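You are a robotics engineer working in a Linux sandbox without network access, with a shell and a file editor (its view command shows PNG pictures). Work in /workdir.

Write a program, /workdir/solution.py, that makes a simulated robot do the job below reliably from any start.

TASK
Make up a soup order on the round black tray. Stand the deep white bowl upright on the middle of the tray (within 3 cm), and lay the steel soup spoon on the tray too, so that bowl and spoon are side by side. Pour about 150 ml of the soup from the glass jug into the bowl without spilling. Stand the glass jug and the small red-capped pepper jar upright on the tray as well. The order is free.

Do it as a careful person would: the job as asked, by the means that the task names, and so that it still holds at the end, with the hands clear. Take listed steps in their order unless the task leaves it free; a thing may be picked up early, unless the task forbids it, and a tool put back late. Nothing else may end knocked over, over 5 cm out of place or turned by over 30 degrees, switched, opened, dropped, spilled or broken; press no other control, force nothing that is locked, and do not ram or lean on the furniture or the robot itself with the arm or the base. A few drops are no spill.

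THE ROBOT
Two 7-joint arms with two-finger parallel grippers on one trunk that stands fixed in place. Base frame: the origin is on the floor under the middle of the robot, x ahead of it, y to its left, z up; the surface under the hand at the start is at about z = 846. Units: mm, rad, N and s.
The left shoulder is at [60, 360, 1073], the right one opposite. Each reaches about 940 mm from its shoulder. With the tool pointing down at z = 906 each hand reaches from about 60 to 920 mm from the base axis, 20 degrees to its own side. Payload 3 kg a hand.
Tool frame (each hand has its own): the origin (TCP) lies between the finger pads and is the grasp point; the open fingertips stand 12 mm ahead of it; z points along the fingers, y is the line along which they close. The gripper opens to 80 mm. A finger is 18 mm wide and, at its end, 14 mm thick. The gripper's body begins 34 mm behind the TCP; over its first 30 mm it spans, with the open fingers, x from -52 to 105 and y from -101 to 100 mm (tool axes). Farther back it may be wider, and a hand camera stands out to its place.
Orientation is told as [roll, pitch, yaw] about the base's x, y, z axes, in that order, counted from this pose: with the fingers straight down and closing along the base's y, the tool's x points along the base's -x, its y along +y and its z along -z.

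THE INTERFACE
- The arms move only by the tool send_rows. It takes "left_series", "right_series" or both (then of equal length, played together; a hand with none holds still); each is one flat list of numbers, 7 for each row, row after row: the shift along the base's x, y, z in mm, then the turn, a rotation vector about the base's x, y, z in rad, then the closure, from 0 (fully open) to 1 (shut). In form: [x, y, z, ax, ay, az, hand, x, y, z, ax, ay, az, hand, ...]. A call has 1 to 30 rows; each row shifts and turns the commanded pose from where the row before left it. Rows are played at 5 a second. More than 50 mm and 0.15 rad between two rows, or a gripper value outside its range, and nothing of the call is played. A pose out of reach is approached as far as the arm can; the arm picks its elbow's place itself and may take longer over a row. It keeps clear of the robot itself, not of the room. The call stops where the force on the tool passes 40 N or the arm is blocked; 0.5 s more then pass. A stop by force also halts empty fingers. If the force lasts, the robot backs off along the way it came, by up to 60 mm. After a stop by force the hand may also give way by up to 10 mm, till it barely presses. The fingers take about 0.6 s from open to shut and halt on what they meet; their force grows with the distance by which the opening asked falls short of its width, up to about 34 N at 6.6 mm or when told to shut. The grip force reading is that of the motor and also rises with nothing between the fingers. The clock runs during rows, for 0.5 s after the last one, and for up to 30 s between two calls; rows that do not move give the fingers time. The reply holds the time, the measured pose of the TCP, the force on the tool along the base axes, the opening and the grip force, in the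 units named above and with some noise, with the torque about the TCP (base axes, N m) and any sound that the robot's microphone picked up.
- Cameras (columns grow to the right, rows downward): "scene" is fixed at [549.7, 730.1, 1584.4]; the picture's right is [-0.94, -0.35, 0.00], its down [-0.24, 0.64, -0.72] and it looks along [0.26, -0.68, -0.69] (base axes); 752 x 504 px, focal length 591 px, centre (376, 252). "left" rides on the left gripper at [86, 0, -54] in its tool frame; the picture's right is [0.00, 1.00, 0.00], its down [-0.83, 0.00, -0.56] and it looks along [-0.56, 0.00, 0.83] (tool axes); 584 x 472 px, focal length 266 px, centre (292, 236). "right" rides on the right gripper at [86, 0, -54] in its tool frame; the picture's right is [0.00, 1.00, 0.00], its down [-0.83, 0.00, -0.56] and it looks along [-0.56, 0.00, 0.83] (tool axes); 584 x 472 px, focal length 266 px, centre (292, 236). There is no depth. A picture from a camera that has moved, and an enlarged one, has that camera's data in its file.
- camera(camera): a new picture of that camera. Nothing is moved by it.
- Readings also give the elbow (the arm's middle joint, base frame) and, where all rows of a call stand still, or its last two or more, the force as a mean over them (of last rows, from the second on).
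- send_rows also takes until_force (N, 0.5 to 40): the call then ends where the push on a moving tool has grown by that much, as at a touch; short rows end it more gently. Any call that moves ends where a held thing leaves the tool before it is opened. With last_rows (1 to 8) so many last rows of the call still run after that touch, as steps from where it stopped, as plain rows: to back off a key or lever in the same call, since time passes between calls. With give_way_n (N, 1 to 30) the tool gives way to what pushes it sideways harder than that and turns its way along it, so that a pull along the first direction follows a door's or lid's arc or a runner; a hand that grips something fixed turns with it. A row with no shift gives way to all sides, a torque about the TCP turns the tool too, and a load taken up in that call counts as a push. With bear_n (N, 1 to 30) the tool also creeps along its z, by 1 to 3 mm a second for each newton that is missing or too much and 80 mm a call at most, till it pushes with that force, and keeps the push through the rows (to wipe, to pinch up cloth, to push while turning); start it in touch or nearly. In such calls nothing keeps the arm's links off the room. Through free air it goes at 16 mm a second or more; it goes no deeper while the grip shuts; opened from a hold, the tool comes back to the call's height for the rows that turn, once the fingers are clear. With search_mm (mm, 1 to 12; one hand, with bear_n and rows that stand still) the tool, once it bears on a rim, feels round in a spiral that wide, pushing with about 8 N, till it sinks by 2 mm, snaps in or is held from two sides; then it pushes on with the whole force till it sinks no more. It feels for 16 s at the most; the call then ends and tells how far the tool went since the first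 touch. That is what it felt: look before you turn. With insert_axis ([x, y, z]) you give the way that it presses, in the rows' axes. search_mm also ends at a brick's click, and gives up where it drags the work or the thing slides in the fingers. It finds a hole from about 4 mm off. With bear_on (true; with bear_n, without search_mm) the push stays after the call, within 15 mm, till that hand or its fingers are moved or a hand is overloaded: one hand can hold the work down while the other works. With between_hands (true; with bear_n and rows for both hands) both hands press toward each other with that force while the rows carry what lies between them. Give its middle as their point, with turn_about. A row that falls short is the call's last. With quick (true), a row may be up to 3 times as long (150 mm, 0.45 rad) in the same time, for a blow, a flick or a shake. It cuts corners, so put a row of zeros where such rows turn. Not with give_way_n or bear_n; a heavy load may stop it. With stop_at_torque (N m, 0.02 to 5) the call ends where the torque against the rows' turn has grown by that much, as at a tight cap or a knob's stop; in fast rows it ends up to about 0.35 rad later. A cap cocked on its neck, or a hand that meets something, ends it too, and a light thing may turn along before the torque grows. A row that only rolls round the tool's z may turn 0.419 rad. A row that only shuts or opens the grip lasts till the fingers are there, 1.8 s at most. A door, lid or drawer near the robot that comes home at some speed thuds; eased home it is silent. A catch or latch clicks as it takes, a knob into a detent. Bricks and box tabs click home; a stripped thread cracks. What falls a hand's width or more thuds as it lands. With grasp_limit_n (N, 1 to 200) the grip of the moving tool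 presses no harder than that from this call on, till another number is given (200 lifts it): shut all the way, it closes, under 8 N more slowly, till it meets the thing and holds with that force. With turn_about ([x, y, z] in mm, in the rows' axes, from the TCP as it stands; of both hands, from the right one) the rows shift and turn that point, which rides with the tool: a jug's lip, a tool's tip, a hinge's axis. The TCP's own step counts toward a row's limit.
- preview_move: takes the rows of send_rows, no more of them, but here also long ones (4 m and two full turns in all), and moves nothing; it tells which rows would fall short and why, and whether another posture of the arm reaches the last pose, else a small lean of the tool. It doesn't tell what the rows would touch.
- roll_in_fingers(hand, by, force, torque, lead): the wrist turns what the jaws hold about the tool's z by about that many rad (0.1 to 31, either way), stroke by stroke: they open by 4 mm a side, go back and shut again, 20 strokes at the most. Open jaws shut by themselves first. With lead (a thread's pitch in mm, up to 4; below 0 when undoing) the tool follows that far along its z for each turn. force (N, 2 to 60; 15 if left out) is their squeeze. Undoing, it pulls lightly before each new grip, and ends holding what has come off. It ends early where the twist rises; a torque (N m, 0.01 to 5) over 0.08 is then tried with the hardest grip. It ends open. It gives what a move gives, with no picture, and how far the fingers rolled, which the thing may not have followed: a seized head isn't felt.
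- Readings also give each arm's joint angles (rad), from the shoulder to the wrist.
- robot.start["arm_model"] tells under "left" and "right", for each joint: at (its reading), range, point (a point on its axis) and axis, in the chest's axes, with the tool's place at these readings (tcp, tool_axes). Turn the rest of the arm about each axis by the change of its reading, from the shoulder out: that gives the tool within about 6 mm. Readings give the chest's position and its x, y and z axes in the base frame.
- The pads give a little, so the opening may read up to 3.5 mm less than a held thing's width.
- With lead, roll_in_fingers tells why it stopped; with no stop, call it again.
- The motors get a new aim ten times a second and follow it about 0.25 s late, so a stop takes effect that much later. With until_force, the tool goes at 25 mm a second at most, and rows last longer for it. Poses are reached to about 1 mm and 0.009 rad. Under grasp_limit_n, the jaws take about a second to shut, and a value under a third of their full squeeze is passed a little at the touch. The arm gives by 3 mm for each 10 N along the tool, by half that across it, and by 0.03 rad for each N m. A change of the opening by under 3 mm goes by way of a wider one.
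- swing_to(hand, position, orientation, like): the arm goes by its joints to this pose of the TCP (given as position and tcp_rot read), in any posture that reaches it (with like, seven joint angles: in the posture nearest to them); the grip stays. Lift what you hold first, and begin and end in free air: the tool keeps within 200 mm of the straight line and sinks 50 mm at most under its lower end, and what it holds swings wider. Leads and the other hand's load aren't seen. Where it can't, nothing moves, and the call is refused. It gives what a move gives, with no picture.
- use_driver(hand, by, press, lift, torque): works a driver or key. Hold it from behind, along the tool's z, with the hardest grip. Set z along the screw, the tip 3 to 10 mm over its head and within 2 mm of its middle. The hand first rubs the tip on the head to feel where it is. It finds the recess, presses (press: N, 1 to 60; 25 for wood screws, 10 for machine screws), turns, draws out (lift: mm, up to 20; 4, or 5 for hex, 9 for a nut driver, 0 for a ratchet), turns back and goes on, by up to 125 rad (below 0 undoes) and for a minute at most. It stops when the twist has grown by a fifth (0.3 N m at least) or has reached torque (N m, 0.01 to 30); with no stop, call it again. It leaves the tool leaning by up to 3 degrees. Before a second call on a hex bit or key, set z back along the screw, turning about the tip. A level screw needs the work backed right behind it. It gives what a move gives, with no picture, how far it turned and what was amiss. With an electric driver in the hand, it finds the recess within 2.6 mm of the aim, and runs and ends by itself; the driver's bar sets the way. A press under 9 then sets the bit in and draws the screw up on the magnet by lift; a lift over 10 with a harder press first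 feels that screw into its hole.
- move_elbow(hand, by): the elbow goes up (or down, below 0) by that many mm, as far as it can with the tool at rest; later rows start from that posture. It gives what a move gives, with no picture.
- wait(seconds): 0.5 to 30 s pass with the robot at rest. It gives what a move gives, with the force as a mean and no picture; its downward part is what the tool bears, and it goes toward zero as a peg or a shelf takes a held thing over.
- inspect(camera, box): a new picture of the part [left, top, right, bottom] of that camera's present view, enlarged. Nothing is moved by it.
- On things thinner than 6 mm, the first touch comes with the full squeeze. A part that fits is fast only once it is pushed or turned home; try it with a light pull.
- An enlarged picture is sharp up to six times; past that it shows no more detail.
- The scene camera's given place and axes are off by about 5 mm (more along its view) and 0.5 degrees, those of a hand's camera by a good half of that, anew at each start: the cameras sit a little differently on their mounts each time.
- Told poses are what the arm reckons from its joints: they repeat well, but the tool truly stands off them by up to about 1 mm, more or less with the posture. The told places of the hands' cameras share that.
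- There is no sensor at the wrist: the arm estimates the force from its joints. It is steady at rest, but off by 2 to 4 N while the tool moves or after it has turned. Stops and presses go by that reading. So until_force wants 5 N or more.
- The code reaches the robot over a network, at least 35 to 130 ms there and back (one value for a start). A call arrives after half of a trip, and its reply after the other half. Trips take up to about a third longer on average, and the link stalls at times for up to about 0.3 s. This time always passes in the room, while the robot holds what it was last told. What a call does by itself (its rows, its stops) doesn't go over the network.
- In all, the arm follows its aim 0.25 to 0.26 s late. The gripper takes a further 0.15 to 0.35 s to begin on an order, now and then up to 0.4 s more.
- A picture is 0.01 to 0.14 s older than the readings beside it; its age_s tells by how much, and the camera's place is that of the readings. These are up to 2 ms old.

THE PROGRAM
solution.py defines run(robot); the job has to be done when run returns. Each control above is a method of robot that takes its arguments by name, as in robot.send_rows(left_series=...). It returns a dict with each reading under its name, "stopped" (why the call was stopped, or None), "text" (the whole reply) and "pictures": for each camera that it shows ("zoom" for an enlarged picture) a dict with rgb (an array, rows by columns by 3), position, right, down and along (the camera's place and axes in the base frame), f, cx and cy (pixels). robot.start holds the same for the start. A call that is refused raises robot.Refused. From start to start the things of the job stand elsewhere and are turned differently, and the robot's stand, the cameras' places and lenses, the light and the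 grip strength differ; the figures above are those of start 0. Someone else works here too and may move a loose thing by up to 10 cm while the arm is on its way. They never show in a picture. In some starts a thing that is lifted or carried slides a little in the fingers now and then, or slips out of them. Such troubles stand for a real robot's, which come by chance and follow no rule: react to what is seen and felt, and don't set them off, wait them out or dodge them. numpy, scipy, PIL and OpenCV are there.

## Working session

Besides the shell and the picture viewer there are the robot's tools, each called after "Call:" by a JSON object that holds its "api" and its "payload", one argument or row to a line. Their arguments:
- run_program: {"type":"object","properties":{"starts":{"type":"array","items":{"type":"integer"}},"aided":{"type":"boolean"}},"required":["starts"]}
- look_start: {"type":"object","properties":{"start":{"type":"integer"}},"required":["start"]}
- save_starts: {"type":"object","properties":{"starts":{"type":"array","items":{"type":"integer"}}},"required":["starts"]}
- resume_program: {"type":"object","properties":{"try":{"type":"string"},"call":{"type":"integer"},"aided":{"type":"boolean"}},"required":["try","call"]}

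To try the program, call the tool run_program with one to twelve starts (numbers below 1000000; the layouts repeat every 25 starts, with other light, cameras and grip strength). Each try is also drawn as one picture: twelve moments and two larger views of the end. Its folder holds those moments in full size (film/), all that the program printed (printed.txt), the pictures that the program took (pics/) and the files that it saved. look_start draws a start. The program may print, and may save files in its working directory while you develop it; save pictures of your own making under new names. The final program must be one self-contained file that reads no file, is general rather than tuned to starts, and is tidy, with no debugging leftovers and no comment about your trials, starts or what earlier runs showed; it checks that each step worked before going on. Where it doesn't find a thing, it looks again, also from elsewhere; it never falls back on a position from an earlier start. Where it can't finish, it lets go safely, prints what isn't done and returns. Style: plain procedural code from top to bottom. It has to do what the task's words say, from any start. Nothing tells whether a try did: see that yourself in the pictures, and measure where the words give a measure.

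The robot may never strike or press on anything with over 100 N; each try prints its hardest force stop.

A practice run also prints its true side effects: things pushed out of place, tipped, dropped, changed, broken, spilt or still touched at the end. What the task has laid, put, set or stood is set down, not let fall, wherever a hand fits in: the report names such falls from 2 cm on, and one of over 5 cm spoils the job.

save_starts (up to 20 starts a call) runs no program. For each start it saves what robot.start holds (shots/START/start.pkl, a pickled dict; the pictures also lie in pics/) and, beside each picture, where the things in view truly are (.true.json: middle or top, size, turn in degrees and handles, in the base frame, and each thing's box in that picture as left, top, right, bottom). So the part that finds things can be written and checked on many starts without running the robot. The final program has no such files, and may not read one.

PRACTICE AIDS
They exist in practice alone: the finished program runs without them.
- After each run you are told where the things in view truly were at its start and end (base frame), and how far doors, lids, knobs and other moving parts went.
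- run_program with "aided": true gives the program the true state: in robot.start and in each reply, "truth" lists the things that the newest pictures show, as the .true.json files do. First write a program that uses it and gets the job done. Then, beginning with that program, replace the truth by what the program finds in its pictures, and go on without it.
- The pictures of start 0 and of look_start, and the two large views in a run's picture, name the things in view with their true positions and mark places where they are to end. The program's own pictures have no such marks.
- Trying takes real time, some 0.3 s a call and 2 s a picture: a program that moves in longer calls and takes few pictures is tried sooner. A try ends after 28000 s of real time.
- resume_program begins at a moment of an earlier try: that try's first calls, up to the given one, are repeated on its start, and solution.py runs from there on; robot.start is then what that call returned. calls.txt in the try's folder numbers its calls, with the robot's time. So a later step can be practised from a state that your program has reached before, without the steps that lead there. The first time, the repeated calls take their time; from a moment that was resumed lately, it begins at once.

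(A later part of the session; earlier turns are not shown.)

```bash
cd /workdir && cat src/a_head.py src/b_motion.py src/c_see.py
```

```text
"""Make up a soup order on the round tray.

The hands survey the counter, then bring spoon, bowl, jug and jar to their places on the
tray one at a time, surveying again after each. Last, the right hand pours, and the amount
is read from the soup's level in the jug.

Lengths are in mm and angles in degrees. A pose is [x, y, z, roll, pitch, yaw] of the TCP.
A thing's place is [x, y, z of its foot, yaw]; the yaw points to the spoon's head or to the
jug's handle.
"""
import itertools

import cv2
import numpy as np
from scipy import ndimage
from scipy.spatial.transform import Rotation

# ---------------------------------------------------------------- the robot

SIDE = {'left': 1, 'right': -1}
TOOL_DOWN = np.diag([-1.0, 1.0, -1.0])
HOME = {hand: np.array([420.0, 520.0 * side, 1160, 0, 0, 0]) for hand, side in SIDE.items()}
HOME_JOINTS = [-0.42, -0.5, 0.0, 2.3, 0.0, 1.35, -0.42]
POUR_JOINTS = [-0.7, 0.1, 0.7, 2.3, 2.2, 1.0, 0.4]
CAMERA_ON_TOOL = np.array([86.0, 0.0, -54.0])
FULL_OPEN = 80.0
STAND_OFF, SIDE_STAND_OFF = 50.0, 70.0
MOST_STEPS = 16

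# ---------------------------------------------------------------- the things

COUNTER_Z = 850.0
TRAY_FLOOR, TRAY_RIM, TRAY_FLAT, TRAY_RADIUS = 8.0, 18.0, 167.0, 191.0
PORTION_ML = 150.0
BOWL_GRIP, SPOON_HEAD = 48.0, 63.0
NECK, LIP_RADIUS, JUG_HEIGHT, POUR_HEIGHT = 111.0, 33.7, 148.0, 181.0
SLICES = np.arange(5.25, JUG_HEIGHT, 0.5)
BORE = np.interp(SLICES, [5, 12, 49, 109, 148], [25, 36.5, 39, 27.3, 30.7])
VOLUMES = np.cumsum(np.pi * BORE ** 2 * 0.5) / 1000

# Balls that make up the jug when it is tipped: x, y, z in its own frame, and radius.
JUG_BALLS = np.array([(0, 0, 28, 41), (0, 0, 52, 42), (0, 0, 85, 36), (0, 0, 125, 35),
                      (52, 0, 64, 12), (53, 0, 88, 12), (52, 0, 112, 12)], float)

# Upright cylinders that enclose each thing: offset along its yaw, radius, bottom, top.
CYLINDERS = {
    'spoon': [(82, 15, 0, 16), (65, 19, 0, 16), (48, 15, 0, 16), (22, 9, 0, 14), (0, 9, 0, 14),
              (-22, 9, 0, 12), (-44, 10, 0, 10), (-66, 10, 0, 8), (-88, 10, 0, 8)],
    'bowl': [(0, 62, 0, 15), (0, 74, 15, 40), (0, 84, 40, 66)],
    'jug': [(0, 42, 0, 90), (0, 34, 90, 148), (44, 7, 45, 128), (57, 7, 60, 125)],
    'jar': [(0, 30, 0, 100), (0, 26, 100, 135)],
}
OPENING = {'spoon': 38.0, 'bowl': 48.0, 'jug': FULL_OPEN, 'jar': FULL_OPEN}
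HELD_WIDTH = {'spoon': (1.5, 20), 'bowl': (1.5, 16), 'jug': (56, 70), 'jar': (43, 57)}
LEEWAY = {'spoon': 20.0, 'bowl': 13.0, 'jug': 18.0, 'jar': 13.0}
CARRY_HEIGHT = {'spoon': 36.0, 'bowl': 44.0, 'jug': 32.0, 'jar': 32.0}

# The rest of the kitchen, from the foot of the sandwich press: x, y, z ranges, corner radius.
FURNITURE = [
    (-135, 135, -153, 153, 0, 118, 25),     # sandwich press
    (-195, -110, -115, 115, 0, 97, 35),     # its handle
    (32, 245, -805, -494, 0, 220, 15),      # stack of plates
    (-170, 170, 255, 565, 0, 215, 0),       # toaster
    (220, 400, -1500, 1500, 0, 900, 0),     # wall and sockets
    (10, 400, -1500, 1500, 475, 900, 0),    # shelf
]
COUNTER_FRONT = -286.0


# ---------------------------------------------------------------- geometry

def heading(angle):
    angle = np.radians(angle)
    return np.stack([np.cos(angle), np.sin(angle)], -1)


def bearing(vector):
    return np.degrees(np.arctan2(vector[..., 1], vector[..., 0]))


def wrapped(angle):
    return (angle + 180.0) % 360.0 - 180.0


def length(vector):
    return np.linalg.norm(vector, axis=-1)


def unit(vector):
    return vector / np.maximum(length(vector), 1e-9)[..., None]


def across(vector, axis):
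    """The unit vector along the part of vector that is square to the unit axis."""
    return unit(vector - np.sum(vector * axis, -1, keepdims=True) * axis)


def placed(points, place):
    """Points of a thing's own frame in the base frame; both arguments broadcast."""
    c, s = np.moveaxis(heading(place[..., 3]), -1, 0)
    x, y, z = np.moveaxis(points[..., :3], -1, 0)
    return place[..., :3] + np.stack(np.broadcast_arrays(c * x - s * y, s * x + c * y, z), -1)


def turn_of(poses):
    return Rotation.from_euler('xyz', poses[..., 3:], degrees=True)


def tool_axes(poses):
    return turn_of(poses).as_matrix() @ TOOL_DOWN


def shifted(poses, shift):
    moved = np.array(poses, float)
    moved[..., :3] += shift
    return moved


def backed(poses, by):
    return shifted(poses, -by * tool_axes(poses)[..., 2])


def moved_with(follower, before, after):
    """A pose or place, shifted and turned as another one went from before to after."""
    turn = wrapped(after[-1] - before[-1])
    return np.r_[placed(follower[:3] - before[:3], np.r_[after[:3], turn]),
                 follower[3:-1], follower[-1] + turn]


def shoulder(hand):
    return np.array([60.0, 360.0 * SIDE[hand], 1073.0])


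# ---------------------------------------------------------------- moving

def call(bot, control, **arguments):
    reply = getattr(bot['robot'], control)(**arguments)
    bot['now'].update(reply)
    return reply


def rows_through(bot, hand, poses):
    """The flat list of rows that takes the hand from where it is through the poses."""
    points = np.vstack([bot['now'][hand + '_position'], poses[:, :3]])
    turns = Rotation.from_euler(
        'xyz', np.vstack([bot['now'][hand + '_tcp_rot'], np.radians(poses[:, 3:])]))
    closure = np.full((len(poses), 1), 1 - bot['opening'][hand] / FULL_OPEN)
    rows = np.hstack([np.diff(points, axis=0), (turns[1:] * turns[:-1].inv()).as_rotvec(), closure])
    return rows.ravel().tolist()


def in_steps(corners, step, turn):
    """The poses along the corners, at most so many mm and degrees apart."""
    poses = [corners[0]]
    for a, b in zip(corners, corners[1:]):
        count = max(1, length(b[:3] - a[:3]) / step, np.abs(b[3:] - a[3:]).sum() / turn)
        poses.extend(np.linspace(a, b, int(np.ceil(count)) + 1)[1:])
    return np.array(poses)


def move_hands(bot, ways, step=42.0, turn=7.0, **options):
    """Takes each hand through its list of poses. False where one was stopped or fell short."""
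    ways = {hand: in_steps([bot['aim'][hand], *way], step, turn) for hand, way in ways.items()}
    count = max(len(way) for way in ways.values())
    for part in np.array_split(np.arange(count), -(-count // 30)):
        poses = {hand: way[np.minimum(part, len(way) - 1)] for hand, way in ways.items()}
        series = {hand + '_series': rows_through(bot, hand, poses[hand]) for hand in ways}
        reply = call(bot, 'send_rows', **series, **options)
        stopped = reply['stopped'] or any(length(way[-1, :3] - reply[hand + '_position']) > 7.5
                                          for hand, way in poses.items())
        for hand, way in poses.items():
            if stopped:
                turn_now = Rotation.from_euler('xyz', reply[hand + '_tcp_rot'])
                nearest = way[np.argmin((turn_of(way) * turn_now.inv()).magnitude())]
                bot['aim'][hand] = np.r_[reply[hand + '_position'], nearest[3:]]
            else:
                bot['aim'][hand] = way[-1]
        if stopped:
            return False
    return True


def move(bot, hand, *poses, **options):
    return move_hands(bot, {hand: poses}, **options)


def in_reach(bot, hand, corners):
    poses = in_steps([bot['aim'][hand], *corners], 400.0, 100.0)
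    try:
        reply = bot['robot'].preview_move(**{hand + '_series': rows_through(bot, hand, poses)})
    except bot['robot'].Refused:
        return False
    return 'fall short' not in reply['text']


def swing(bot, hand, pose, joints):
    try:
        reply = call(bot, 'swing_to', hand=hand, position=pose[:3].tolist(),
                     orientation=np.radians(pose[3:]).tolist(), like=joints)
    except bot['robot'].Refused:
        return False
    bot['aim'][hand] = pose
    if reply['stopped']:
        bot['aim'][hand] = np.r_[reply[hand + '_position'], np.degrees(reply[hand + '_tcp_rot'])]
    return not reply['stopped']


def set_fingers(bot, hand, opening):
    """Opens or shuts the fingers and gives the width at which they come to rest."""
    bot['opening'][hand] = opening
    call(bot, 'send_rows', **{hand + '_series': [0, 0, 0, 0, 0, 0, 1 - opening / FULL_OPEN]})
    return bot['now'][hand + '_gripper_width']


def holds(bot, hand, name):
    least, most = HELD_WIDTH[name]
    return least < bot['now'][hand + '_gripper_width'] < most


# ---------------------------------------------------------------- pictures

# Outlines that are matched to edges in the pictures. Round things: heights and radii.
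PROFILES = {
    'tray': ([14, 15], [TRAY_RADIUS, TRAY_RADIUS]),
    'bowl': ([0, 12, 30, 62, 66], [52, 62, 73, 82, 82]),
    'jar': ([116, 134.5], [25.5, 25.5]),
}
SPOON_EDGE = [(-97, 2.5, 2), (-92, 8, 2), (-68, 8.5, 4), (-29, 5.2, 11), (15, 3.5, 13), (31, 4.5, 9),
              (38, 12, 9), (53, 19, 10), (73, 18.5, 10), (89, 11, 10.5), (97, 3, 12.5)]
PRESS_EDGE = [(-131, -120, 85), (-131, 120, 85), (-105, 149, 100), (85, 149, 100), (108, 125, 106),
              (108, -125, 106), (85, -149, 100), (-105, -149, 100), (-131, -120, 85)]
HANDLE_PATH = [(36, 0, 122), (48, 0, 120), (59, 0, 112), (60, 0, 67), (46, 0, 53)]
PAD_EDGE = [(7.7, 43, 12), (7.7, 49.5, 12), (7.7, 49.5, -5), (-10.3, 49.5, -5), (-10.3, 43, -5)]

# How the bowl can rest: from and to what distance from the tray's middle, rise, outward slope.
BOWL_RESTS = [(-1, 140, TRAY_FLOOR, 0), (110, 160, 12, -4), (130, 190, 16, -9), (150, 210, 18, 0),
              (180, 225, 17, 19), (190, 240, 13, 15), (210, 270, 9, 11), (230, 9999, 0, 0)]

# Weights of log red, green and blue under which each thing is brighter than its surroundings.
TINTS = {'tray': (-2, 0, 0), 'pad': (0, -1, 0), 'bowl': (0, 0, 2), 'spoon': (0, 2, 0),
         'press': (1, -1, 0), 'jar': (1, -2, 1), 'jug': (1, 0.5, -1.5), 'handle': (0, 2.2, 2.2),
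         'surface': (0, 1, 1)}


def project(view, points):
    x, y, z = np.moveaxis((points - view['eye']) @ view['axes'].T, -1, 0)
    return view['f'] * np.stack([x, y], -1) / np.maximum(z, 1.0)[..., None] + view['centre']


def sample(image, pixels):
    pixels = np.float32(np.clip(pixels, -5, 5000))
    return cv2.remap(image, pixels[..., 0], pixels[..., 1], cv2.INTER_LINEAR)


def blank_out(mask, view, points):
    hull = cv2.convexHull(np.int32(np.clip(project(view, points), -9000, 9000)))
    cv2.fillConvexPoly(mask, hull, 0.0)


def make_view(bot, hand, picture):
    """A picture with its camera's true place and a mask of what the gripper doesn't hide."""
    now, rgb = bot['now'], np.float32(picture['rgb'])
    tool = Rotation.from_euler('xyz', now[hand + '_tcp_rot']).as_matrix() @ TOOL_DOWN
    tcp = picture['position'] - tool @ CAMERA_ON_TOOL
    view = {'eye': picture['position'] + tool @ bot['camera_error'][hand], 'f': picture['f'],
            'axes': np.array([picture['right'], picture['down'], picture['along']]),
            'centre': np.array([picture['cx'], picture['cy']]) - 0.5, 'tcp': tcp, 'tool': tool,
            'log': np.log(cv2.GaussianBlur(rgb, (0, 0), 0.7) + 0.1 * rgb.mean() + 2),
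            'free': np.zeros(rgb.shape[:2], np.float32)}
    view['free'][2:-2, 2:-2] = 1
    half = now[hand + '_gripper_width'] / 2
    hiders = [[(x, side * (half + y), z) for x in (-12, 12)
               for y, z in ((-2, 13), (15, 13), (-2, -7), (8, -36), (32, -36))] for side in (-1, 1)]
    for corners in (*hiders, [(x, y, -34) for x in (-60, 22) for y in (-200, 200)]):
        blank_out(view['free'], view, tcp + corners @ tool.T)
    return view


def look(bot, hand):
    return make_view(bot, hand, call(bot, 'camera', camera=hand)['pictures'][hand])


def enlarge(bot, hand, point, radius):
    """An enlarged view of what lies within the radius of the point."""
    whole = look(bot, hand)
    reach = radius * whole['f'] / max((point - whole['eye']) @ whole['axes'][2], radius)
    size = np.array(whole['free'].shape[::-1])
    middle = np.clip(project(whole, point), 0, size)
    box = np.clip([middle - reach, middle + reach], 0, size).astype(int).ravel().tolist()
    return make_view(bot, hand, call(bot, 'inspect', camera=hand, box=box)['pictures']['zoom'])


def tinted(view, name):
    if name not in view:
        view[name] = view['log'] @ np.float32(TINTS[name])
    return view[name]


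def along_edge(corners, spacing):
    """Points along a broken line, and its direction at each."""
    points, directions = [], []
    for a, b in zip(np.array(corners, float), np.array(corners[1:], float)):
        count = int(np.ceil(length(b - a) / spacing))
        points += [a + (b - a) * (i + 0.5) / count for i in range(count)]
        directions += [unit(b - a)] * count
    return np.array(points), np.array(directions)


def outline(name, eye, world):
    """Points of a thing's outline as seen from eye, and the way out at each, in its own frame."""
    if name in ('spoon', 'press'):
        mirrored = [(x, -y, z) for x, y, z in SPOON_EDGE[::-1]]
        points, along = (along_edge(SPOON_EDGE + mirrored, 6) if name == 'spoon'
                         else along_edge(PRESS_EDGE, 16))
        return points, unit(np.cross([0, 0, 1], along))
    if name == 'jug':
        heights = np.linspace(9, world['level'], 8)
        radii = np.interp(heights, SLICES, BORE)
    else:
        heights = np.linspace(PROFILES[name][0][0], PROFILES[name][0][-1], 2 if name == 'tray' else 6)
        radii = np.interp(heights, *PROFILES[name])
    lean = Rotation.from_rotvec(world['lean'] * (name == 'bowl'), degrees=True).as_matrix()
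    pivot = np.array([0, 0, BOWL_GRIP])
    eye = pivot + (eye - pivot) @ lean
    out = np.c_[heading(np.arange(0, 360, 7.5) + bearing(eye)), np.zeros(48)]
    points = radii[:, None, None] * out + heights[:, None, None] * [0, 0, 1]
    slopes = np.r_[1e3, np.diff(radii) / np.diff(heights), -1e3]
    faces = unit(out - slopes[:, None, None] * [0, 0, 1])
    sight = unit(points - eye)
    below, above = np.sum(faces[:-1] * sight, -1), np.sum(faces[1:] * sight, -1)
    grazing = (np.minimum(below, above) < 0.04) & (np.maximum(below, above) > -0.04)
    normals = faces[:-1] * np.abs(above)[..., None] + faces[1:] * np.abs(below)[..., None]
    return pivot + (points[grazing] - pivot) @ lean.T, across(normals, sight)[grazing] @ lean.T


def contrast(view, name, points, normals, blur):
    """How much brighter it is inside than outside the points (-1 to 1), and which are in view."""
    step = normals * (blur + 1.3 * length(points - view['eye'])[..., None] / view['f'])
    inside, outside = project(view, points - step), project(view, points + step)
    change = sample(tinted(view, name), inside) - sample(tinted(view, name), outside)
    return change / np.hypot(change, 0.4), sample(view['free'], inside) * sample(view['free'], outside)


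def match(name, places, views, blur, world):
    """For each of the nearby places, how well the thing's outline fits the pictures (up to 1)."""
    places = places[:, None] * [1, 1, 1, name == 'spoon']
    total, count = 0.0, 0.0
    for view in views:
        points, normals = outline(name, view['eye'] - places[:, 0, :3].mean(0), world)
        points, normals = placed(points, places), placed(normals, places * [0, 0, 0, 1])
        edge, seen = contrast(view, name, points, normals, blur)
        if name == 'spoon':
            lengthwise, _ = contrast(view, name, points, np.cross([0, 0, 1], normals), blur)
            edge = np.abs(edge) - np.abs(lengthwise) + 0.3 * edge
        total, count = total + (edge * seen).mean(1), count + seen.mean(1)
    return total / np.maximum(count, min(0.6 * len(views), 1.4))


def climb(score, best, steps):
    """Searches ever finer grids round best; score takes the tries and the grid's spacing."""
    for scale, span in ((1, 4), (0.5, 2), (0.25, 2), (0.1, 2)):
        axes = [np.arange(-span, span + 1) * step * scale if step else [0] for step in steps]
        tries = best + np.stack(np.meshgrid(*axes), -1).reshape(-1, len(steps))
        scores = score(tries, scale * steps[0])
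        best = tries[np.argmax(scores)]
    return best, scores.max()


def fit(name, place, views, world, rise=0.0):
    """The best place for the thing within about 15 mm of the given one, and how well it fits."""
    steps = [2.5, 2.5, 0, 1.5] if name == 'spoon' else [3.5, 3.5, rise, 0]
    place, _ = climb(lambda tries, step: match(name, tries, views, step / 2, world), place, steps)
    return place, match(name, place[None], views, 1.0, world)[0]


def camera_error(view):
    """How far a hand's camera sits from its told place, judged by where it sees the finger pads."""
    points, along = along_edge(PAD_EDGE, 1.5)
    normals = unit(np.cross(along, points - CAMERA_ON_TOOL))
    points, normals = (np.vstack([part, part * [1, -1, 1]]) for part in (points, normals))

    def score(errors, blur):
        seen = view['tcp'] + (points - errors[:, None]) @ view['tool'].T
        return contrast(view, 'pad', seen, normals @ view['tool'].T, blur)[0].mean(1)

    error, quality = climb(score, np.zeros(3), [2, 2, 2])
    return error if quality > 0.4 else np.zeros(3)


def likely_places(name, views, world, area):
    """The few places in the area (x and y ranges) where a round thing roughly fits best."""
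    cells = np.stack(np.meshgrid(*[np.arange(-28.0, 29, 8)] * 2, [0], [0]), -1).reshape(-1, 4)
    others, found = loose_solids(world), []
    for x in np.arange(area[0], area[1] + 32, 64):
        for y in np.arange(area[2], area[3] + 32, 64):
            places = cells + [x, y, COUNTER_Z, 0]
            if name in CYLINDERS:
                places[:, 2] = foot_height(world, places[:, :2])
            vacant = gaps(places[:, None, :3] + [0, 0, 30], np.zeros((1, 3)), others) > 0
            scores = match(name, places, views, 6.0, world) * vacant
            found.append((places[np.argmax(scores)], scores.max()))
    found.sort(key=lambda hit: -hit[1])
    return [place for place, _ in found[:4]]


def find_round(name, views, world, area):
    """The place where a round thing fits best, and how well."""
    fits = [fit(name, place, views, world) for place in likely_places(name, views, world, area)]
    return max(fits, key=lambda hit: hit[1])


def find_bowl(name, views, world, area):
    """Like find_round, but the bowl may rest aslant on the tray's rim. Notes how it leans."""
    world['lean'], fits = np.zeros(3), []
    for place in likely_places(name, views, world, area):
        out = place[:2] - world['tray'][:2]
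        for nearest, farthest, rise, slope in BOWL_RESTS:
            if nearest < length(out) < farthest:
                lean = slope * np.r_[heading(bearing(out) + 90), 0]
                start = np.r_[place[:2], COUNTER_Z + rise, 0]
                fits.append((*fit(name, start, views, {**world, 'lean': lean}), lean))
    place, quality, world['lean'] = max(fits, key=lambda hit: hit[1])
    return place, quality


def resting_height(world, spoon):
    """The height of the spoon's foot under its middle, as it lies on counter, tray or rim."""
    along, slopes = np.arange(-97.0, 98, 2), np.arange(-20, 21)[:, None] / 100
    ground = ground_height(world, spoon[:2] + along[:, None] * heading(spoon[3]))
    underside = np.interp(along, [-97, -29, 15, 61, 97], [0, 9, 11, 0, 11])
    return (ground - underside - slopes * along).max(1).min()


def find_spoon(name, views, world, area):
    """Looks for the spoon's edges in a map of the counter, leaving out what other things hide."""
    cell = 2.0
    x, y = np.meshgrid(np.arange(area[0] - 100, area[1] + 60, cell),
                       np.arange(area[2] - 100, area[3] + 100, cell), indexing='ij')
    feet = np.dstack([x, y, foot_height(world, np.dstack([x, y]))])
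    from_tray = length(feet[..., :2] - world['tray'][:2])
    from_front = x - world['press'][0] - COUNTER_FRONT
    plain = (np.abs(from_tray - TRAY_RADIUS) > 10) & ((np.abs(from_front) > 8) | (from_tray < TRAY_FLAT))
    edges, count = np.zeros(x.shape, complex), np.zeros(x.shape)
    round_about = heading(np.arange(15, 360, 30))
    for view in views:
        free = view['free'].copy()
        for solid in np.vstack([fixed_solids(world)[:4], loose_solids(world, name)]):
            rim = solid[:2] + np.sign(round_about) * solid[3:5] + (solid[6] + 3) * round_about
            blank_out(free, view, np.array([[*xy, solid[2] + up * solid[5]]
                                            for xy in rim for up in (-1, 1)]))
        pixels = project(view, feet + [0, 0, 9])
        seen = plain * cv2.erode(sample(free, pixels), np.ones((5, 5)))
        slope = np.dstack(np.gradient(sample(tinted(view, name), pixels))) @ [1, 1j]
        edges += seen * slope ** 2 / (np.abs(slope) ** 2 + 0.12 ** 2)
        count += seen
    edges = ndimage.gaussian_filter(edges / np.maximum(count, 1.5), 0.7)
    spectrum, found = np.fft.fft2(edges), []
    points, normals = outline(name, None, world)
    for yaw in np.arange(0, 360, 4.0):
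        turn, stencil = np.array([0, 0, 0, yaw]), np.zeros(x.shape, complex)
        rows, columns = np.int32(np.round(placed(points, turn)[:, :2] / cell)).T
        stencil[rows, columns] = (placed(normals, turn)[:, :2] @ [1, 1j]) ** 2
        scores = np.fft.ifft2(spectrum * np.fft.fft2(stencil).conj()).real
        scores *= (from_front > 0) & (y > area[2]) | (from_tray < TRAY_RADIUS)
        found.append((np.r_[feet.reshape(-1, 3)[np.argmax(scores)], yaw], scores.max()))
    place, score = max(found, key=lambda hit: hit[1])
    ends = [fit(name, place + [0, 0, 0, flip], views, world) for flip in (0, 180)]
    place, _ = max(ends, key=lambda hit: hit[1])
    place[2] = resting_height(world, place)
    return fit(name, place, views, world)[0], score / len(points)


def handle_scores(jug, view, yaws):
    """For each yaw, how clearly the two edges of the glass handle show there."""
    points, along = along_edge(HANDLE_PATH, 3)
    places = np.c_[np.tile(jug[:3], (len(yaws), 1)), yaws][:, None]
    points, along = placed(points, places), placed(along, places * [0, 0, 0, 1])
    sight = unit(points - view['eye'])
    sideways, shown = unit(np.cross(along, sight)), length(np.cross(along, sight))
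    lines = []
    for offset in np.arange(-6, 6.1, 0.5):
        edge, seen = contrast(view, 'handle', points + offset * sideways, sideways, 0.1)
        lengthwise, _ = contrast(view, 'handle', points + offset * sideways, across(along, sight), 0.1)
        lines.append(np.mean((np.abs(edge) - np.abs(lengthwise)) * seen * shown, 1))
    return np.minimum(lines[:-16], lines[16:]).max(0)


def surface_level(jug, view):
    """The height at which the soup's bright surface meets its darker side, and how clearly."""
    levels = np.arange(12, 100, 0.25)[:, None, None]
    out = np.c_[heading(bearing(view['eye'] - jug[:3]) + np.arange(-40, 41, 2)), np.zeros(41)]
    points = jug[:3] + np.interp(levels, SLICES, BORE) * out + levels * [0, 0, 1]
    scores = np.prod(contrast(view, 'surface', points, np.array([0, 0, -1.0]), 1.2), 0).mean(1)
    scores = ndimage.gaussian_filter1d(scores, 3)
    return levels.flat[np.argmax(scores)], scores.max()
```

```bash
cd /workdir && cat src/d_plan.py src/d_survey.py
```

```text
# ---------------------------------------------------------------- room for the hand

BLOCKED, IMPOSSIBLE = 1e3, 1e5


def foot_height(world, xy):
    return COUNTER_Z + TRAY_FLOOR * (length(xy - world['tray'][:2]) < TRAY_FLAT)


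def ground_height(world, xy):
    return COUNTER_Z + np.interp(length(xy - world['tray'][:2]), [TRAY_FLAT, TRAY_RADIUS - 5, TRAY_RADIUS],
                                 [TRAY_FLOOR, TRAY_RIM, TRAY_RIM], right=0)


def solids_of(name, place):
    """A solid is [x, y, z, half x, half y, half z, radius, radius of its ring]."""
    return np.array([[*placed(np.array([s, 0, (low + high) / 2]), place), 0, 0,
                      (high - low) / 2, radius, 0] for s, radius, low, high in CYLINDERS[name]])


def loose_solids(world, but=None):
    solids = [solids_of(name, world[name]) for name in CYLINDERS if name in world and name != but]
    return np.vstack([np.empty((0, 8)), *solids])


def fixed_solids(world):
    boxes = np.array(FURNITURE, float)
    low, high, corner = boxes[:, 0:6:2], boxes[:, 1:6:2], boxes[:, 6:]
    solids = np.c_[(low + high) / 2 + world['press'][:3], (high - low) / 2 - corner * [1, 1, 0],
                   corner, 0 * corner]
    rim = [*world['tray'][:3], 0, 0, TRAY_RIM - 3, 7, TRAY_RADIUS - 7]
    return np.vstack([solids, rim])


def hand_parts(opening):
    """A part is [x, y, z in the tool frame, rounding, upright radius, upright half height]."""
    balls = [(0, y, -55, 22) for y in (-75, -45, -15, 15, 45, 75)]
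    balls += [(0, y, -82, 31) for y in (-72, -25, 25, 72)]
    balls += [(0, 0, 3, 10), (90, 0, -62, 30), (58, 0, -88, 26), (0, 0, -135, 50), (55, 0, -135, 34)]
    for side in (-1, 1):
        balls += [(0, side * (opening / 2 + out), z, radius)
                  for out, z, radius in ((6, 3, 10), (12, -20, 14))]
        balls += [(0, side * 90, -46, 14), (-36, side * 9, -52, 22), (-36, side * 9, -72, 22)]
    return np.c_[balls, np.zeros((len(balls), 2))]


def load_parts(name, place, grasp):
    solids = solids_of(name, place)
    centres = (solids[:, :3] - grasp[:3]) @ tool_axes(grasp)
    return np.c_[centres, np.zeros(len(solids)), solids[:, 6], solids[:, 5]]


def arm_at(hand, poses):
    """Balls round wrist and forearm with the elbow up, and how far the arm is from its limits."""
    axes, root = tool_axes(poses), shoulder(hand)
    along = axes[:, :, 2]
    wrist = knuckle = poses[:, :3] - 207 * along
    for _ in range(3):
        out, span = unit(wrist - root), np.clip(length(wrist - root), 100, 718)[:, None]
        up = across(np.array([0, 0, 1.0]), out)
        ahead = (span ** 2 + 327 ** 2 - 393 ** 2) / (2 * span)
        elbow = root + ahead * out + np.sqrt(327 ** 2 - ahead ** 2) * up
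        forearm = unit(wrist - elbow - 82 * across(up, unit(wrist - elbow)))
        inward = -across(forearm, along)
        wrist = knuckle + 88 * inward
    rough = poses[:, 5] - bearing(wrist - root)
    twist = SIDE[hand] * (rough + wrapped(bearing(np.einsum('ni,nij->nj', inward, axes)) - rough))
    bend = np.degrees(np.arccos(np.clip(np.sum(forearm * along, 1), -1, 1)))
    span = length(wrist - root)
    margin = np.min([716 - span, span - 300, 2 * (twist + 205), 2 * (115 - twist),
                     2 * (bend - 10)], axis=0)
    bulge = wrist - 30 * forearm + 65 * SIDE[hand] * np.cross(inward, along)
    centres = np.stack([knuckle, wrist, bulge, wrist - 130 * forearm, wrist - 250 * forearm], 1)
    return centres, margin


def gaps(centres, sizes, solids):
    """For each set of centres, the least gap between the parts there and the solids."""
    centres, sizes, solids = (np.asarray(a, np.float32) for a in (centres, sizes, solids))
    least = np.full(len(centres), 1e3)
    for solid in solids:
        x, y, z = np.moveaxis(np.abs(centres - solid[:3]) - solid[3:6], -1, 0)
        level = np.abs(np.hypot(np.maximum(x, 0), np.maximum(y, 0)) - solid[7])
        level += np.minimum(np.maximum(x, y), 0) - solid[6] - sizes[:, 1]
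        z = z - sizes[:, 2]
        gap = np.hypot(np.maximum(level, 0), np.maximum(z, 0)) + np.minimum(np.maximum(level, z), 0)
        least = np.minimum(least, (gap - sizes[:, 0]).min(1))
    return least


def swept(hand, poses, parts):
    """Centres and sizes of all that moves with the hand, and the arm's margin, at each pose."""
    arm, margin = arm_at(hand, poses)
    centres = poses[:, None, :3] + np.einsum('nij,kj->nki', tool_axes(poses), parts[:, :3])
    sizes = np.vstack([parts[:, 3:], [[60, 0, 0]] * arm.shape[1]])
    return np.concatenate([centres, arm], 1), sizes, margin


def pose_costs(hand, poses, parts, world, but=None):
    """How tight each pose is; BLOCKED by a loose thing, IMPOSSIBLE by furniture or reach."""
    centres, sizes, margin = swept(hand, poses, parts)
    loose = gaps(centres, sizes, loose_solids(world, but))
    fixed = gaps(centres, sizes, fixed_solids(world))
    tight = sum((np.maximum(0, 25 - gap) / 5) ** 2 for gap in (loose, fixed, margin * 0.6 + 5))
    return tight + BLOCKED * (loose < 4) + IMPOSSIBLE * ((fixed < 3) | (margin < 0))


def route(hand, first, last, parts, world, load=None):
    """Two poses to pass between first and last, and the way's cost. A load is kept level."""
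    random = np.random.default_rng(0)
    best = np.array([[*(first + share * (last - first))[:3], share] for share in (0.33, 0.67)])
    lowest = [min(first[0], last[0]) - (15 if load else 100), -np.inf, min(first[2], last[2]), 0]
    for spread in (1.0, 1.0, 0.6, 0.3, 0.15):
        tries = best + spread * random.normal(size=(36, 2, 4)) * [80, 80, 0 if load else 70, 0.4]
        tries[0] = best
        tries = np.clip(tries, lowest, [np.inf, np.inf, np.inf, 1])
        corners = np.tile([first, first, first, last], (len(tries), 1, 1))
        corners[:, 1:3] += tries[..., 3:] * (last - first)
        corners[:, 1:3, :3] = tries[..., :3]
        poses = np.linspace(corners[:, :-1], corners[:, 1:], 12, axis=2)
        costs = pose_costs(hand, poses.reshape(-1, 6), parts, world, load).reshape(len(tries), 3, -1)
        legs = length(np.diff(corners, axis=1) * [1, 1, 1, 2, 2, 2])
        total = costs.max((1, 2)) + np.sum(legs * (1 + costs.mean(2) / 5), 1) / 60
        choice = np.argmin(total)
        best = tries[choice]
    return list(corners[choice, 1:3]), costs[choice].max() + legs[choice].sum() / 60


def travel(bot, world, hand, pose):
    """Takes the empty hand to the pose, round whatever stands in its way."""
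    between, cost = route(hand, bot['aim'][hand], pose, hand_parts(bot['opening'][hand]), world)
    return cost < BLOCKED and move(bot, hand, *between, pose)


def go_home(bot, world, hand):
    parts = hand_parts(bot['opening'][hand])
    for _ in range(3):
        between, _ = route(hand, bot['aim'][hand], HOME[hand], parts, world)
        if move(bot, hand, *between, HOME[hand]):
            break
        move(bot, hand, shifted(bot['aim'][hand], [0, 0, 40]), step=10.0)
    if np.abs(np.subtract(bot['now'][hand + '_joint angles'], HOME_JOINTS)).max() > 0.5:
        swing(bot, hand, HOME[hand], HOME_JOINTS)


# ---------------------------------------------------------------- planning a transfer

def grasps_of(name):
    """TCP poses in the thing's own frame, and how much less each is to be trusted."""
    if name == 'spoon':
        table = [((s, 0, 15 + abs(pitch) / 12 + abs(roll) / 2, roll, pitch, yaw),
                  ((s - 8) / 7) ** 2 + abs(pitch) / 5 + abs(roll))
                 for s in (20, 8, -4, -16) for yaw in (0, 180)
                 for pitch in (0, -15, 15, 28) for roll in (0, -8, 8)]
    elif name == 'bowl':
        table = []
        for roll in (20, -20, 30, -30):
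            for pitch in (0, -15, 15):
                closing = tool_axes(np.array([0, 0, 0, roll, pitch, 0.0]))[:2, 1]
                table.append(((*(-71 * np.sign(roll) * unit(closing)), BOWL_GRIP, roll, pitch, 0),
                              abs(roll) - 20 + abs(pitch) / 3))
    elif name == 'jug':
        table = [((0, 0, 133, 0, pitch, half + skew), (skew / 15) ** 2 + abs(pitch) / 3)
                 for half in (0, 180) for skew in (0, -20, 20, -40, 40) for pitch in (0, -15, 15)]
    else:
        table = [((0, 0, 124, 0, pitch, 0), (pitch / 20) ** 2)
                 for pitch in (0, -20, 20, -35, 35, -50, 50, -62, 62)]
    return np.array([pose for pose, _ in table], float), np.array([cost for _, cost in table])


def stances(hand, name, places, world):
    """Every way of gripping the thing at the places: which place, TCP poses and their costs."""
    grasps, _ = grasps_of(name)
    turns = np.arange(-270, 271, 15) if name in ('bowl', 'jar') else np.array([-360, 0, 360])
    which = np.repeat(np.arange(len(places)), len(turns))
    turned = np.array(places)[which]
    turned[:, 3] = wrapped(turned[:, 3]) + np.tile(turns, len(places))
    poses = np.tile(grasps, (len(turned), 1, 1))
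    poses[..., :3] = placed(grasps, turned[:, None])
    poses[..., 5] += turned[:, None, 3]
    flat, parts = poses.reshape(-1, 6), hand_parts(OPENING[name])
    costs = np.maximum(pose_costs(hand, flat, parts, world, name),
                       pose_costs(hand, backed(flat, STAND_OFF), parts, world, name))
    return which, poses, costs.reshape(poses.shape[:2])


def add_approach(bot, world, plan):
    """Gives the plan the way to its pick, and tells whether the arm can do all of it."""
    hand, ready = plan['hand'], backed(plan['pick'], STAND_OFF)
    between, cost = route(hand, bot['aim'][hand], ready, hand_parts(OPENING[plan['name']]), world)
    plan['approach'] = [*between, ready]
    whole = [*plan['approach'], plan['pick'], *plan['carry'], plan['put'], backed(plan['put'], STAND_OFF)]
    return (cost < BLOCKED or plan['cost'] >= BLOCKED) and in_reach(bot, hand, whole)


def plan_transfer(bot, world, name, goals):
    """The best way to bring a thing to one of the goals (place, cost); None where none is in reach."""
    plans = []
    for hand in SIDE if goals else ():
        _, picks, pick_costs = stances(hand, name, [world[name]], world)
        which, puts, put_costs = stances(hand, name, [place for place, _ in goals], world)
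        put_costs += np.array([cost for _, cost in goals])[which, None]
        for failed in bot['failed_grips']:
            pick_costs += 15 * (length(picks - failed) < 14)
        for g, trust in enumerate(grasps_of(name)[1]):
            costs = (trust + pick_costs[:, None, g] + put_costs[None, :, g]
                     + np.abs(picks[:, None, g, 5] - puts[None, :, g, 5]) / 40
                     + np.abs(picks[:, None, g, 5]) / 90)
            for i in np.argsort(costs.min(1))[:3:2]:
                j = np.argmin(costs[i])
                plans.append({'name': name, 'hand': hand, 'pick': picks[i, g], 'put': puts[j, g],
                              'goal': goals[which[j]][0], 'cost': costs[i, j]})
    routed = []
    for plan in sorted(plans, key=lambda plan: plan['cost'])[:14]:
        best = min([IMPOSSIBLE] + [other['cost'] for other in routed])
        if plan['cost'] + 20 > best:
            break
        hand, pick, put = plan['hand'], plan['pick'], plan['put']
        parts = np.vstack([hand_parts(HELD_WIDTH[name][1]), load_parts(name, world[name], pick)])
        height = COUNTER_Z + CARRY_HEIGHT[name]
        aside = np.array([(x, y, height - world[name][2]) for x in (0, -14, 14) for y in (0, -14, 14)])
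        lifts = shifted(np.tile(pick, (len(aside), 1)), aside)
        lifted = lifts[np.argmin(pose_costs(hand, lifts, parts, world, name) + length(aside) / 2)]
        arrived = shifted(put, [0, 0, height - plan['goal'][2]])
        between, cost = route(hand, lifted, arrived, parts, world, name)
        plan.update(carry=[lifted, *between, arrived], parts=parts, cost=plan['cost'] + cost)
        if plan['cost'] < best and add_approach(bot, world, plan):
            routed.append(plan)
    return min(routed, key=lambda plan: plan['cost'], default=None)


def plan_drag(bot, world):
    """A way to draw the spoon into the open with the shut fingertips in its head."""
    head, tail = placed(np.array([(SPOON_HEAD, 0, 0), (-90, 0, 0)]), world['spoon'])
    out = head[:2] - world['tray'][:2]
    solids, parts, plans = np.vstack([fixed_solids(world), loose_solids(world, 'spoon')]), hand_parts(0), []
    for angle in bearing(out * (length(out) - TRAY_RADIUS)) + np.arange(-80, 81, 20):
        for pull in np.array([[60], [100], [140]]) * np.r_[heading(angle), 0]:
            yaw = bearing(head + pull - tail)
            goal = np.r_[(head + pull)[:2] - SPOON_HEAD * heading(yaw), COUNTER_Z, yaw]
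            if min(goal[0], head[0] + pull[0]) < world['press'][0] + COUNTER_FRONT + 15:
                continue
            room = gaps(goal[None, None, :3], np.zeros((1, 3)), solids)[0]
            for hand, turn in itertools.product(SIDE, range(-120, 121, 30)):
                pick = np.r_[head[:2], ground_height(world, head[:2]) + 14, 0, 0, turn]
                way = shifted(np.linspace(pick, shifted(pick, pull), 6), [0, 0, TRAY_RIM])
                cost = pose_costs(hand, way, parts + [0, 0, 0, 0, 8, 0], world, 'spoon').max()
                plans.append({'name': 'spoon', 'hand': hand, 'pick': pick, 'put': shifted(pick, pull),
                              'carry': [], 'parts': parts, 'goal': goal,
                              'cost': cost + max(0, 70 - room) + length(pull) / 10 + abs(turn) / 30})
    plans = sorted((plan for plan in plans if plan['cost'] < IMPOSSIBLE), key=lambda plan: plan['cost'])
    return next((plan for plan in plans[:12] if add_approach(bot, world, plan)), None)


def pouring_bearing(jug):
    """The way the right hand best points when it takes the jug from the side."""
    return bearing(jug[:3] - shoulder('right')) + 30


def tray_goals(world, name):
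    """Places on the tray with their costs: bowl in the middle, spoon right of it, the rest left."""
    middle = np.r_[world['tray'][:2], COUNTER_Z + TRAY_FLOOR, 0]
    if name == 'bowl':
        return [(middle + [8, -6, 0, 0], 0)]
    if name == 'spoon':
        return [(middle + [*(123 * heading(off - 90)), 0, off + flip], abs(off) / 3 + flip / 60)
                for off in (0, -15, 15, -30, 30) for flip in (0, 180)]
    if name == 'jar':
        angle = min(78, pouring_bearing(middle + [*(128 * heading(148)), 0, 0]) + 36)
        return [(middle + [*(128 * heading(angle + off)), 0, 0], cost)
                for off, cost in ((0, 0), (-12, 4), (8, 6))]
    goals = []
    for radius, angle in ((128, 148), (135, 148), (135, 138)):
        jug = middle + [*(radius * heading(angle)), 0, 0]
        goals += [(jug + [0, 0, 0, pouring_bearing(jug) + off],
                   abs(off) / 2 + 1.5 * (radius - 128) + (148 - angle) / 2) for off in (0, -12, 12)]
    return goals


def sweep_of(plan):
    way = [backed(plan['pick'], STAND_OFF), plan['pick'], *plan['carry'], plan['put']]
    return swept(plan['hand'], in_steps(way, 25.0, 12.0), plan['parts'])[:2]


def counter_goals(world, name, sweep):
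    """Free places on the counter that both hands reach, out of the way of the sweep if given."""
    solids = np.vstack([fixed_solids(world), loose_solids(world, name)])
    goals = []
    for x in world['press'][0] + COUNTER_FRONT + np.arange(55, 380, 35):
        for y in world['tray'][1] + np.arange(200, 800, 35):
            for turn in (0,) if name in ('bowl', 'jar') else (0, -60, 60, 180):
                place = np.array([x, y, COUNTER_Z, world[name][3] + turn])
                own = solids_of(name, place)
                room = gaps(own[None, :, :3], own[:, [7, 6, 5]], solids)[0]
                if sweep:
                    room = min(room, gaps(*sweep, own).min())
                away = length(place[:2] - world[name][:2])
                if room > 15 and away > 40 and own[:, 0].min() > world['press'][0] + COUNTER_FRONT:
                    central = length(place[:2] - [620, 0]) / (40 if sweep else 8)
                    goals.append((place, max(0, 60 - room) / 3 + away / 30 + central + abs(turn) / 60))
    return sorted(goals, key=lambda goal: goal[1])[:16]


def next_plan(bot, world, wanted):
    """A transfer to the tray, or else a move that brings a thing in reach or clears its way."""
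    waits_for = {'bowl': 'spoon', 'jar': 'bowl'}
    if bot['clearing_for'] in wanted:
        wanted = [bot['clearing_for']]
    bot['clearing_for'], blocked = None, []
    for name in [name for name in wanted if waits_for.get(name) not in wanted]:
        plan = (plan_transfer(bot, world, name, tray_goals(world, name))
                or plan_transfer(bot, world, name, counter_goals(world, name, None))
                or name == 'spoon' and plan_drag(bot, world))
        if plan and plan['cost'] < BLOCKED:
            return plan
        blocked += [plan] if plan else []
    for plan in blocked:
        bot['clearing_for'] = plan['name']
        for _ in range(3):
            sweep = sweep_of(plan)
            others = [other for other in CYLINDERS if other != plan['name']]
            name = min(others, key=lambda other: gaps(*sweep, solids_of(other, world[other])).min())
            plan = plan_transfer(bot, world, name, counter_goals(world, name, sweep))
            if not plan:
                break
            if plan['cost'] < BLOCKED:
                return plan
    return None


# ---------------------------------------------------------------- surveying

# The least fit at which each thing counts as seen in a survey, and from close by.
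SURE = {'tray': 0.45, 'press': 0.25, 'bowl': 0.55, 'jar': 0.5, 'jug': 0.42, 'spoon': 0.25}
SURE_CLOSE_BY = {'bowl': 0.42, 'jar': 0.3, 'jug': 0.4, 'spoon': 0.38, 'surface': 0.4}

# Where the hands pass over the counter, ahead and left of the tray's middle; one row a survey.
PASSES = [(-40, -60), (-110, 40), (0, -130)]


def find_things(world, views, names):
    """Adds to the world those of the named things that it lacks and the views show."""
    for name in [name for name in names if name not in world]:
        area = (500, 900, -800, 500)
        if name != 'tray':
            area = np.repeat(world['tray'][:2], 2) + [-150, 390, -120, 800]
        finder = {'spoon': find_spoon, 'bowl': find_bowl}.get(name, find_round)
        place, quality = finder(name, views, world, area)
        if quality > SURE[name]:
            world[name] = place
        elif name not in CYLINDERS:
            break


def pass_over(bot, x, y):
    """Pictures from both hands as they move leftward over the counter, side by side."""
    views = []
    for along in (y, y + 220):
        move_hands(bot, {'right': [np.array([x, min(along, 60), 1160, 0, 0, 0])],
                         'left': [np.array([x, max(along + 440, -60), 1160, 0, 0, 0])]})
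        views += [look(bot, hand) for hand in SIDE]
    return views


def find_handle(bot, world):
    """Gives the jug the yaw of its handle, from enlarged pictures. False where none shows it."""
    jug, yaws, views = world['jug'], np.arange(-180.0, 180, 2), []
    hand = 'left' if jug[1] > 0 else 'right'
    x, clear = min(jug[0] + 40, world['tray'][0] + 20), False
    for ahead, aside in ((0, 120), (0, 0), (0, -120), (-70, -60), (-70, 60), (-70, 180)):
        if travel(bot, world, hand, np.array([x + ahead, jug[1] + SIDE[hand] * aside, 1100, 0, 10, 0])):
            views.append(enlarge(bot, hand, jug[:3] + [0, 0, JUG_HEIGHT / 2], 95))
        if len(views) >= 3:
            jug, _ = fit('jug', jug, views, world)
            scores = np.mean([np.log(handle_scores(jug, view, yaws).clip(0.01)) for view in views], 0)
            jug[3] = yaws[np.argmax(scores)]
            lead = scores.max() - scores[np.abs(wrapped(yaws - jug[3])) > 22].max()
            clear = lead * len(views) > 1.2
            if clear:
                world['jug'] = jug
                break
    go_home(bot, world, hand)
    return clear


def survey(bot, world):
    """Finds all loose things anew, and looks again from elsewhere for any that doesn't show."""
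    before = {name: world.pop(name) for name in ('tray', *CYLINDERS) if name in world}
    bot['opening'] = dict.fromkeys(SIDE, FULL_OPEN)
    for offset in np.roll(PASSES, -(len(bot['failed_grips']) // 2), axis=0):
        middle = world.get('tray', before.get('tray', shoulder('right') + [600, 0, 0]))
        find_things(world, pass_over(bot, *(middle[:2] + offset)), SURE)
        if all(name in world for name in SURE):
            break
    move_hands(bot, {hand: [HOME[hand]] for hand in SIDE})
    if 'jug' in world:
        if 'jug' in before and length(before['jug'][:2] - world['jug'][:2]) < 8:
            world['jug'][3] = before['jug'][3]
        elif not find_handle(bot, world):
            del world['jug']


def read_level(bot, world):
    """Measures how high the soup stands in the jug, from the side. False where it can't be seen."""
    jug, quality = world['jug'], 0.0
    for aside, height in ((130, 1000), (150, 1040), (170, 1080)):
        if travel(bot, world, 'left', np.array([jug[0] - 20, jug[1] + aside, height, 0, -35, -80])):
            level, quality = surface_level(jug, enlarge(bot, 'left', jug[:3] + [0, 0, 50], 65))
            if quality > SURE_CLOSE_BY['surface']:
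                world['level'] = level
                break
    go_home(bot, world, 'left')
    return quality > SURE_CLOSE_BY['surface']
```

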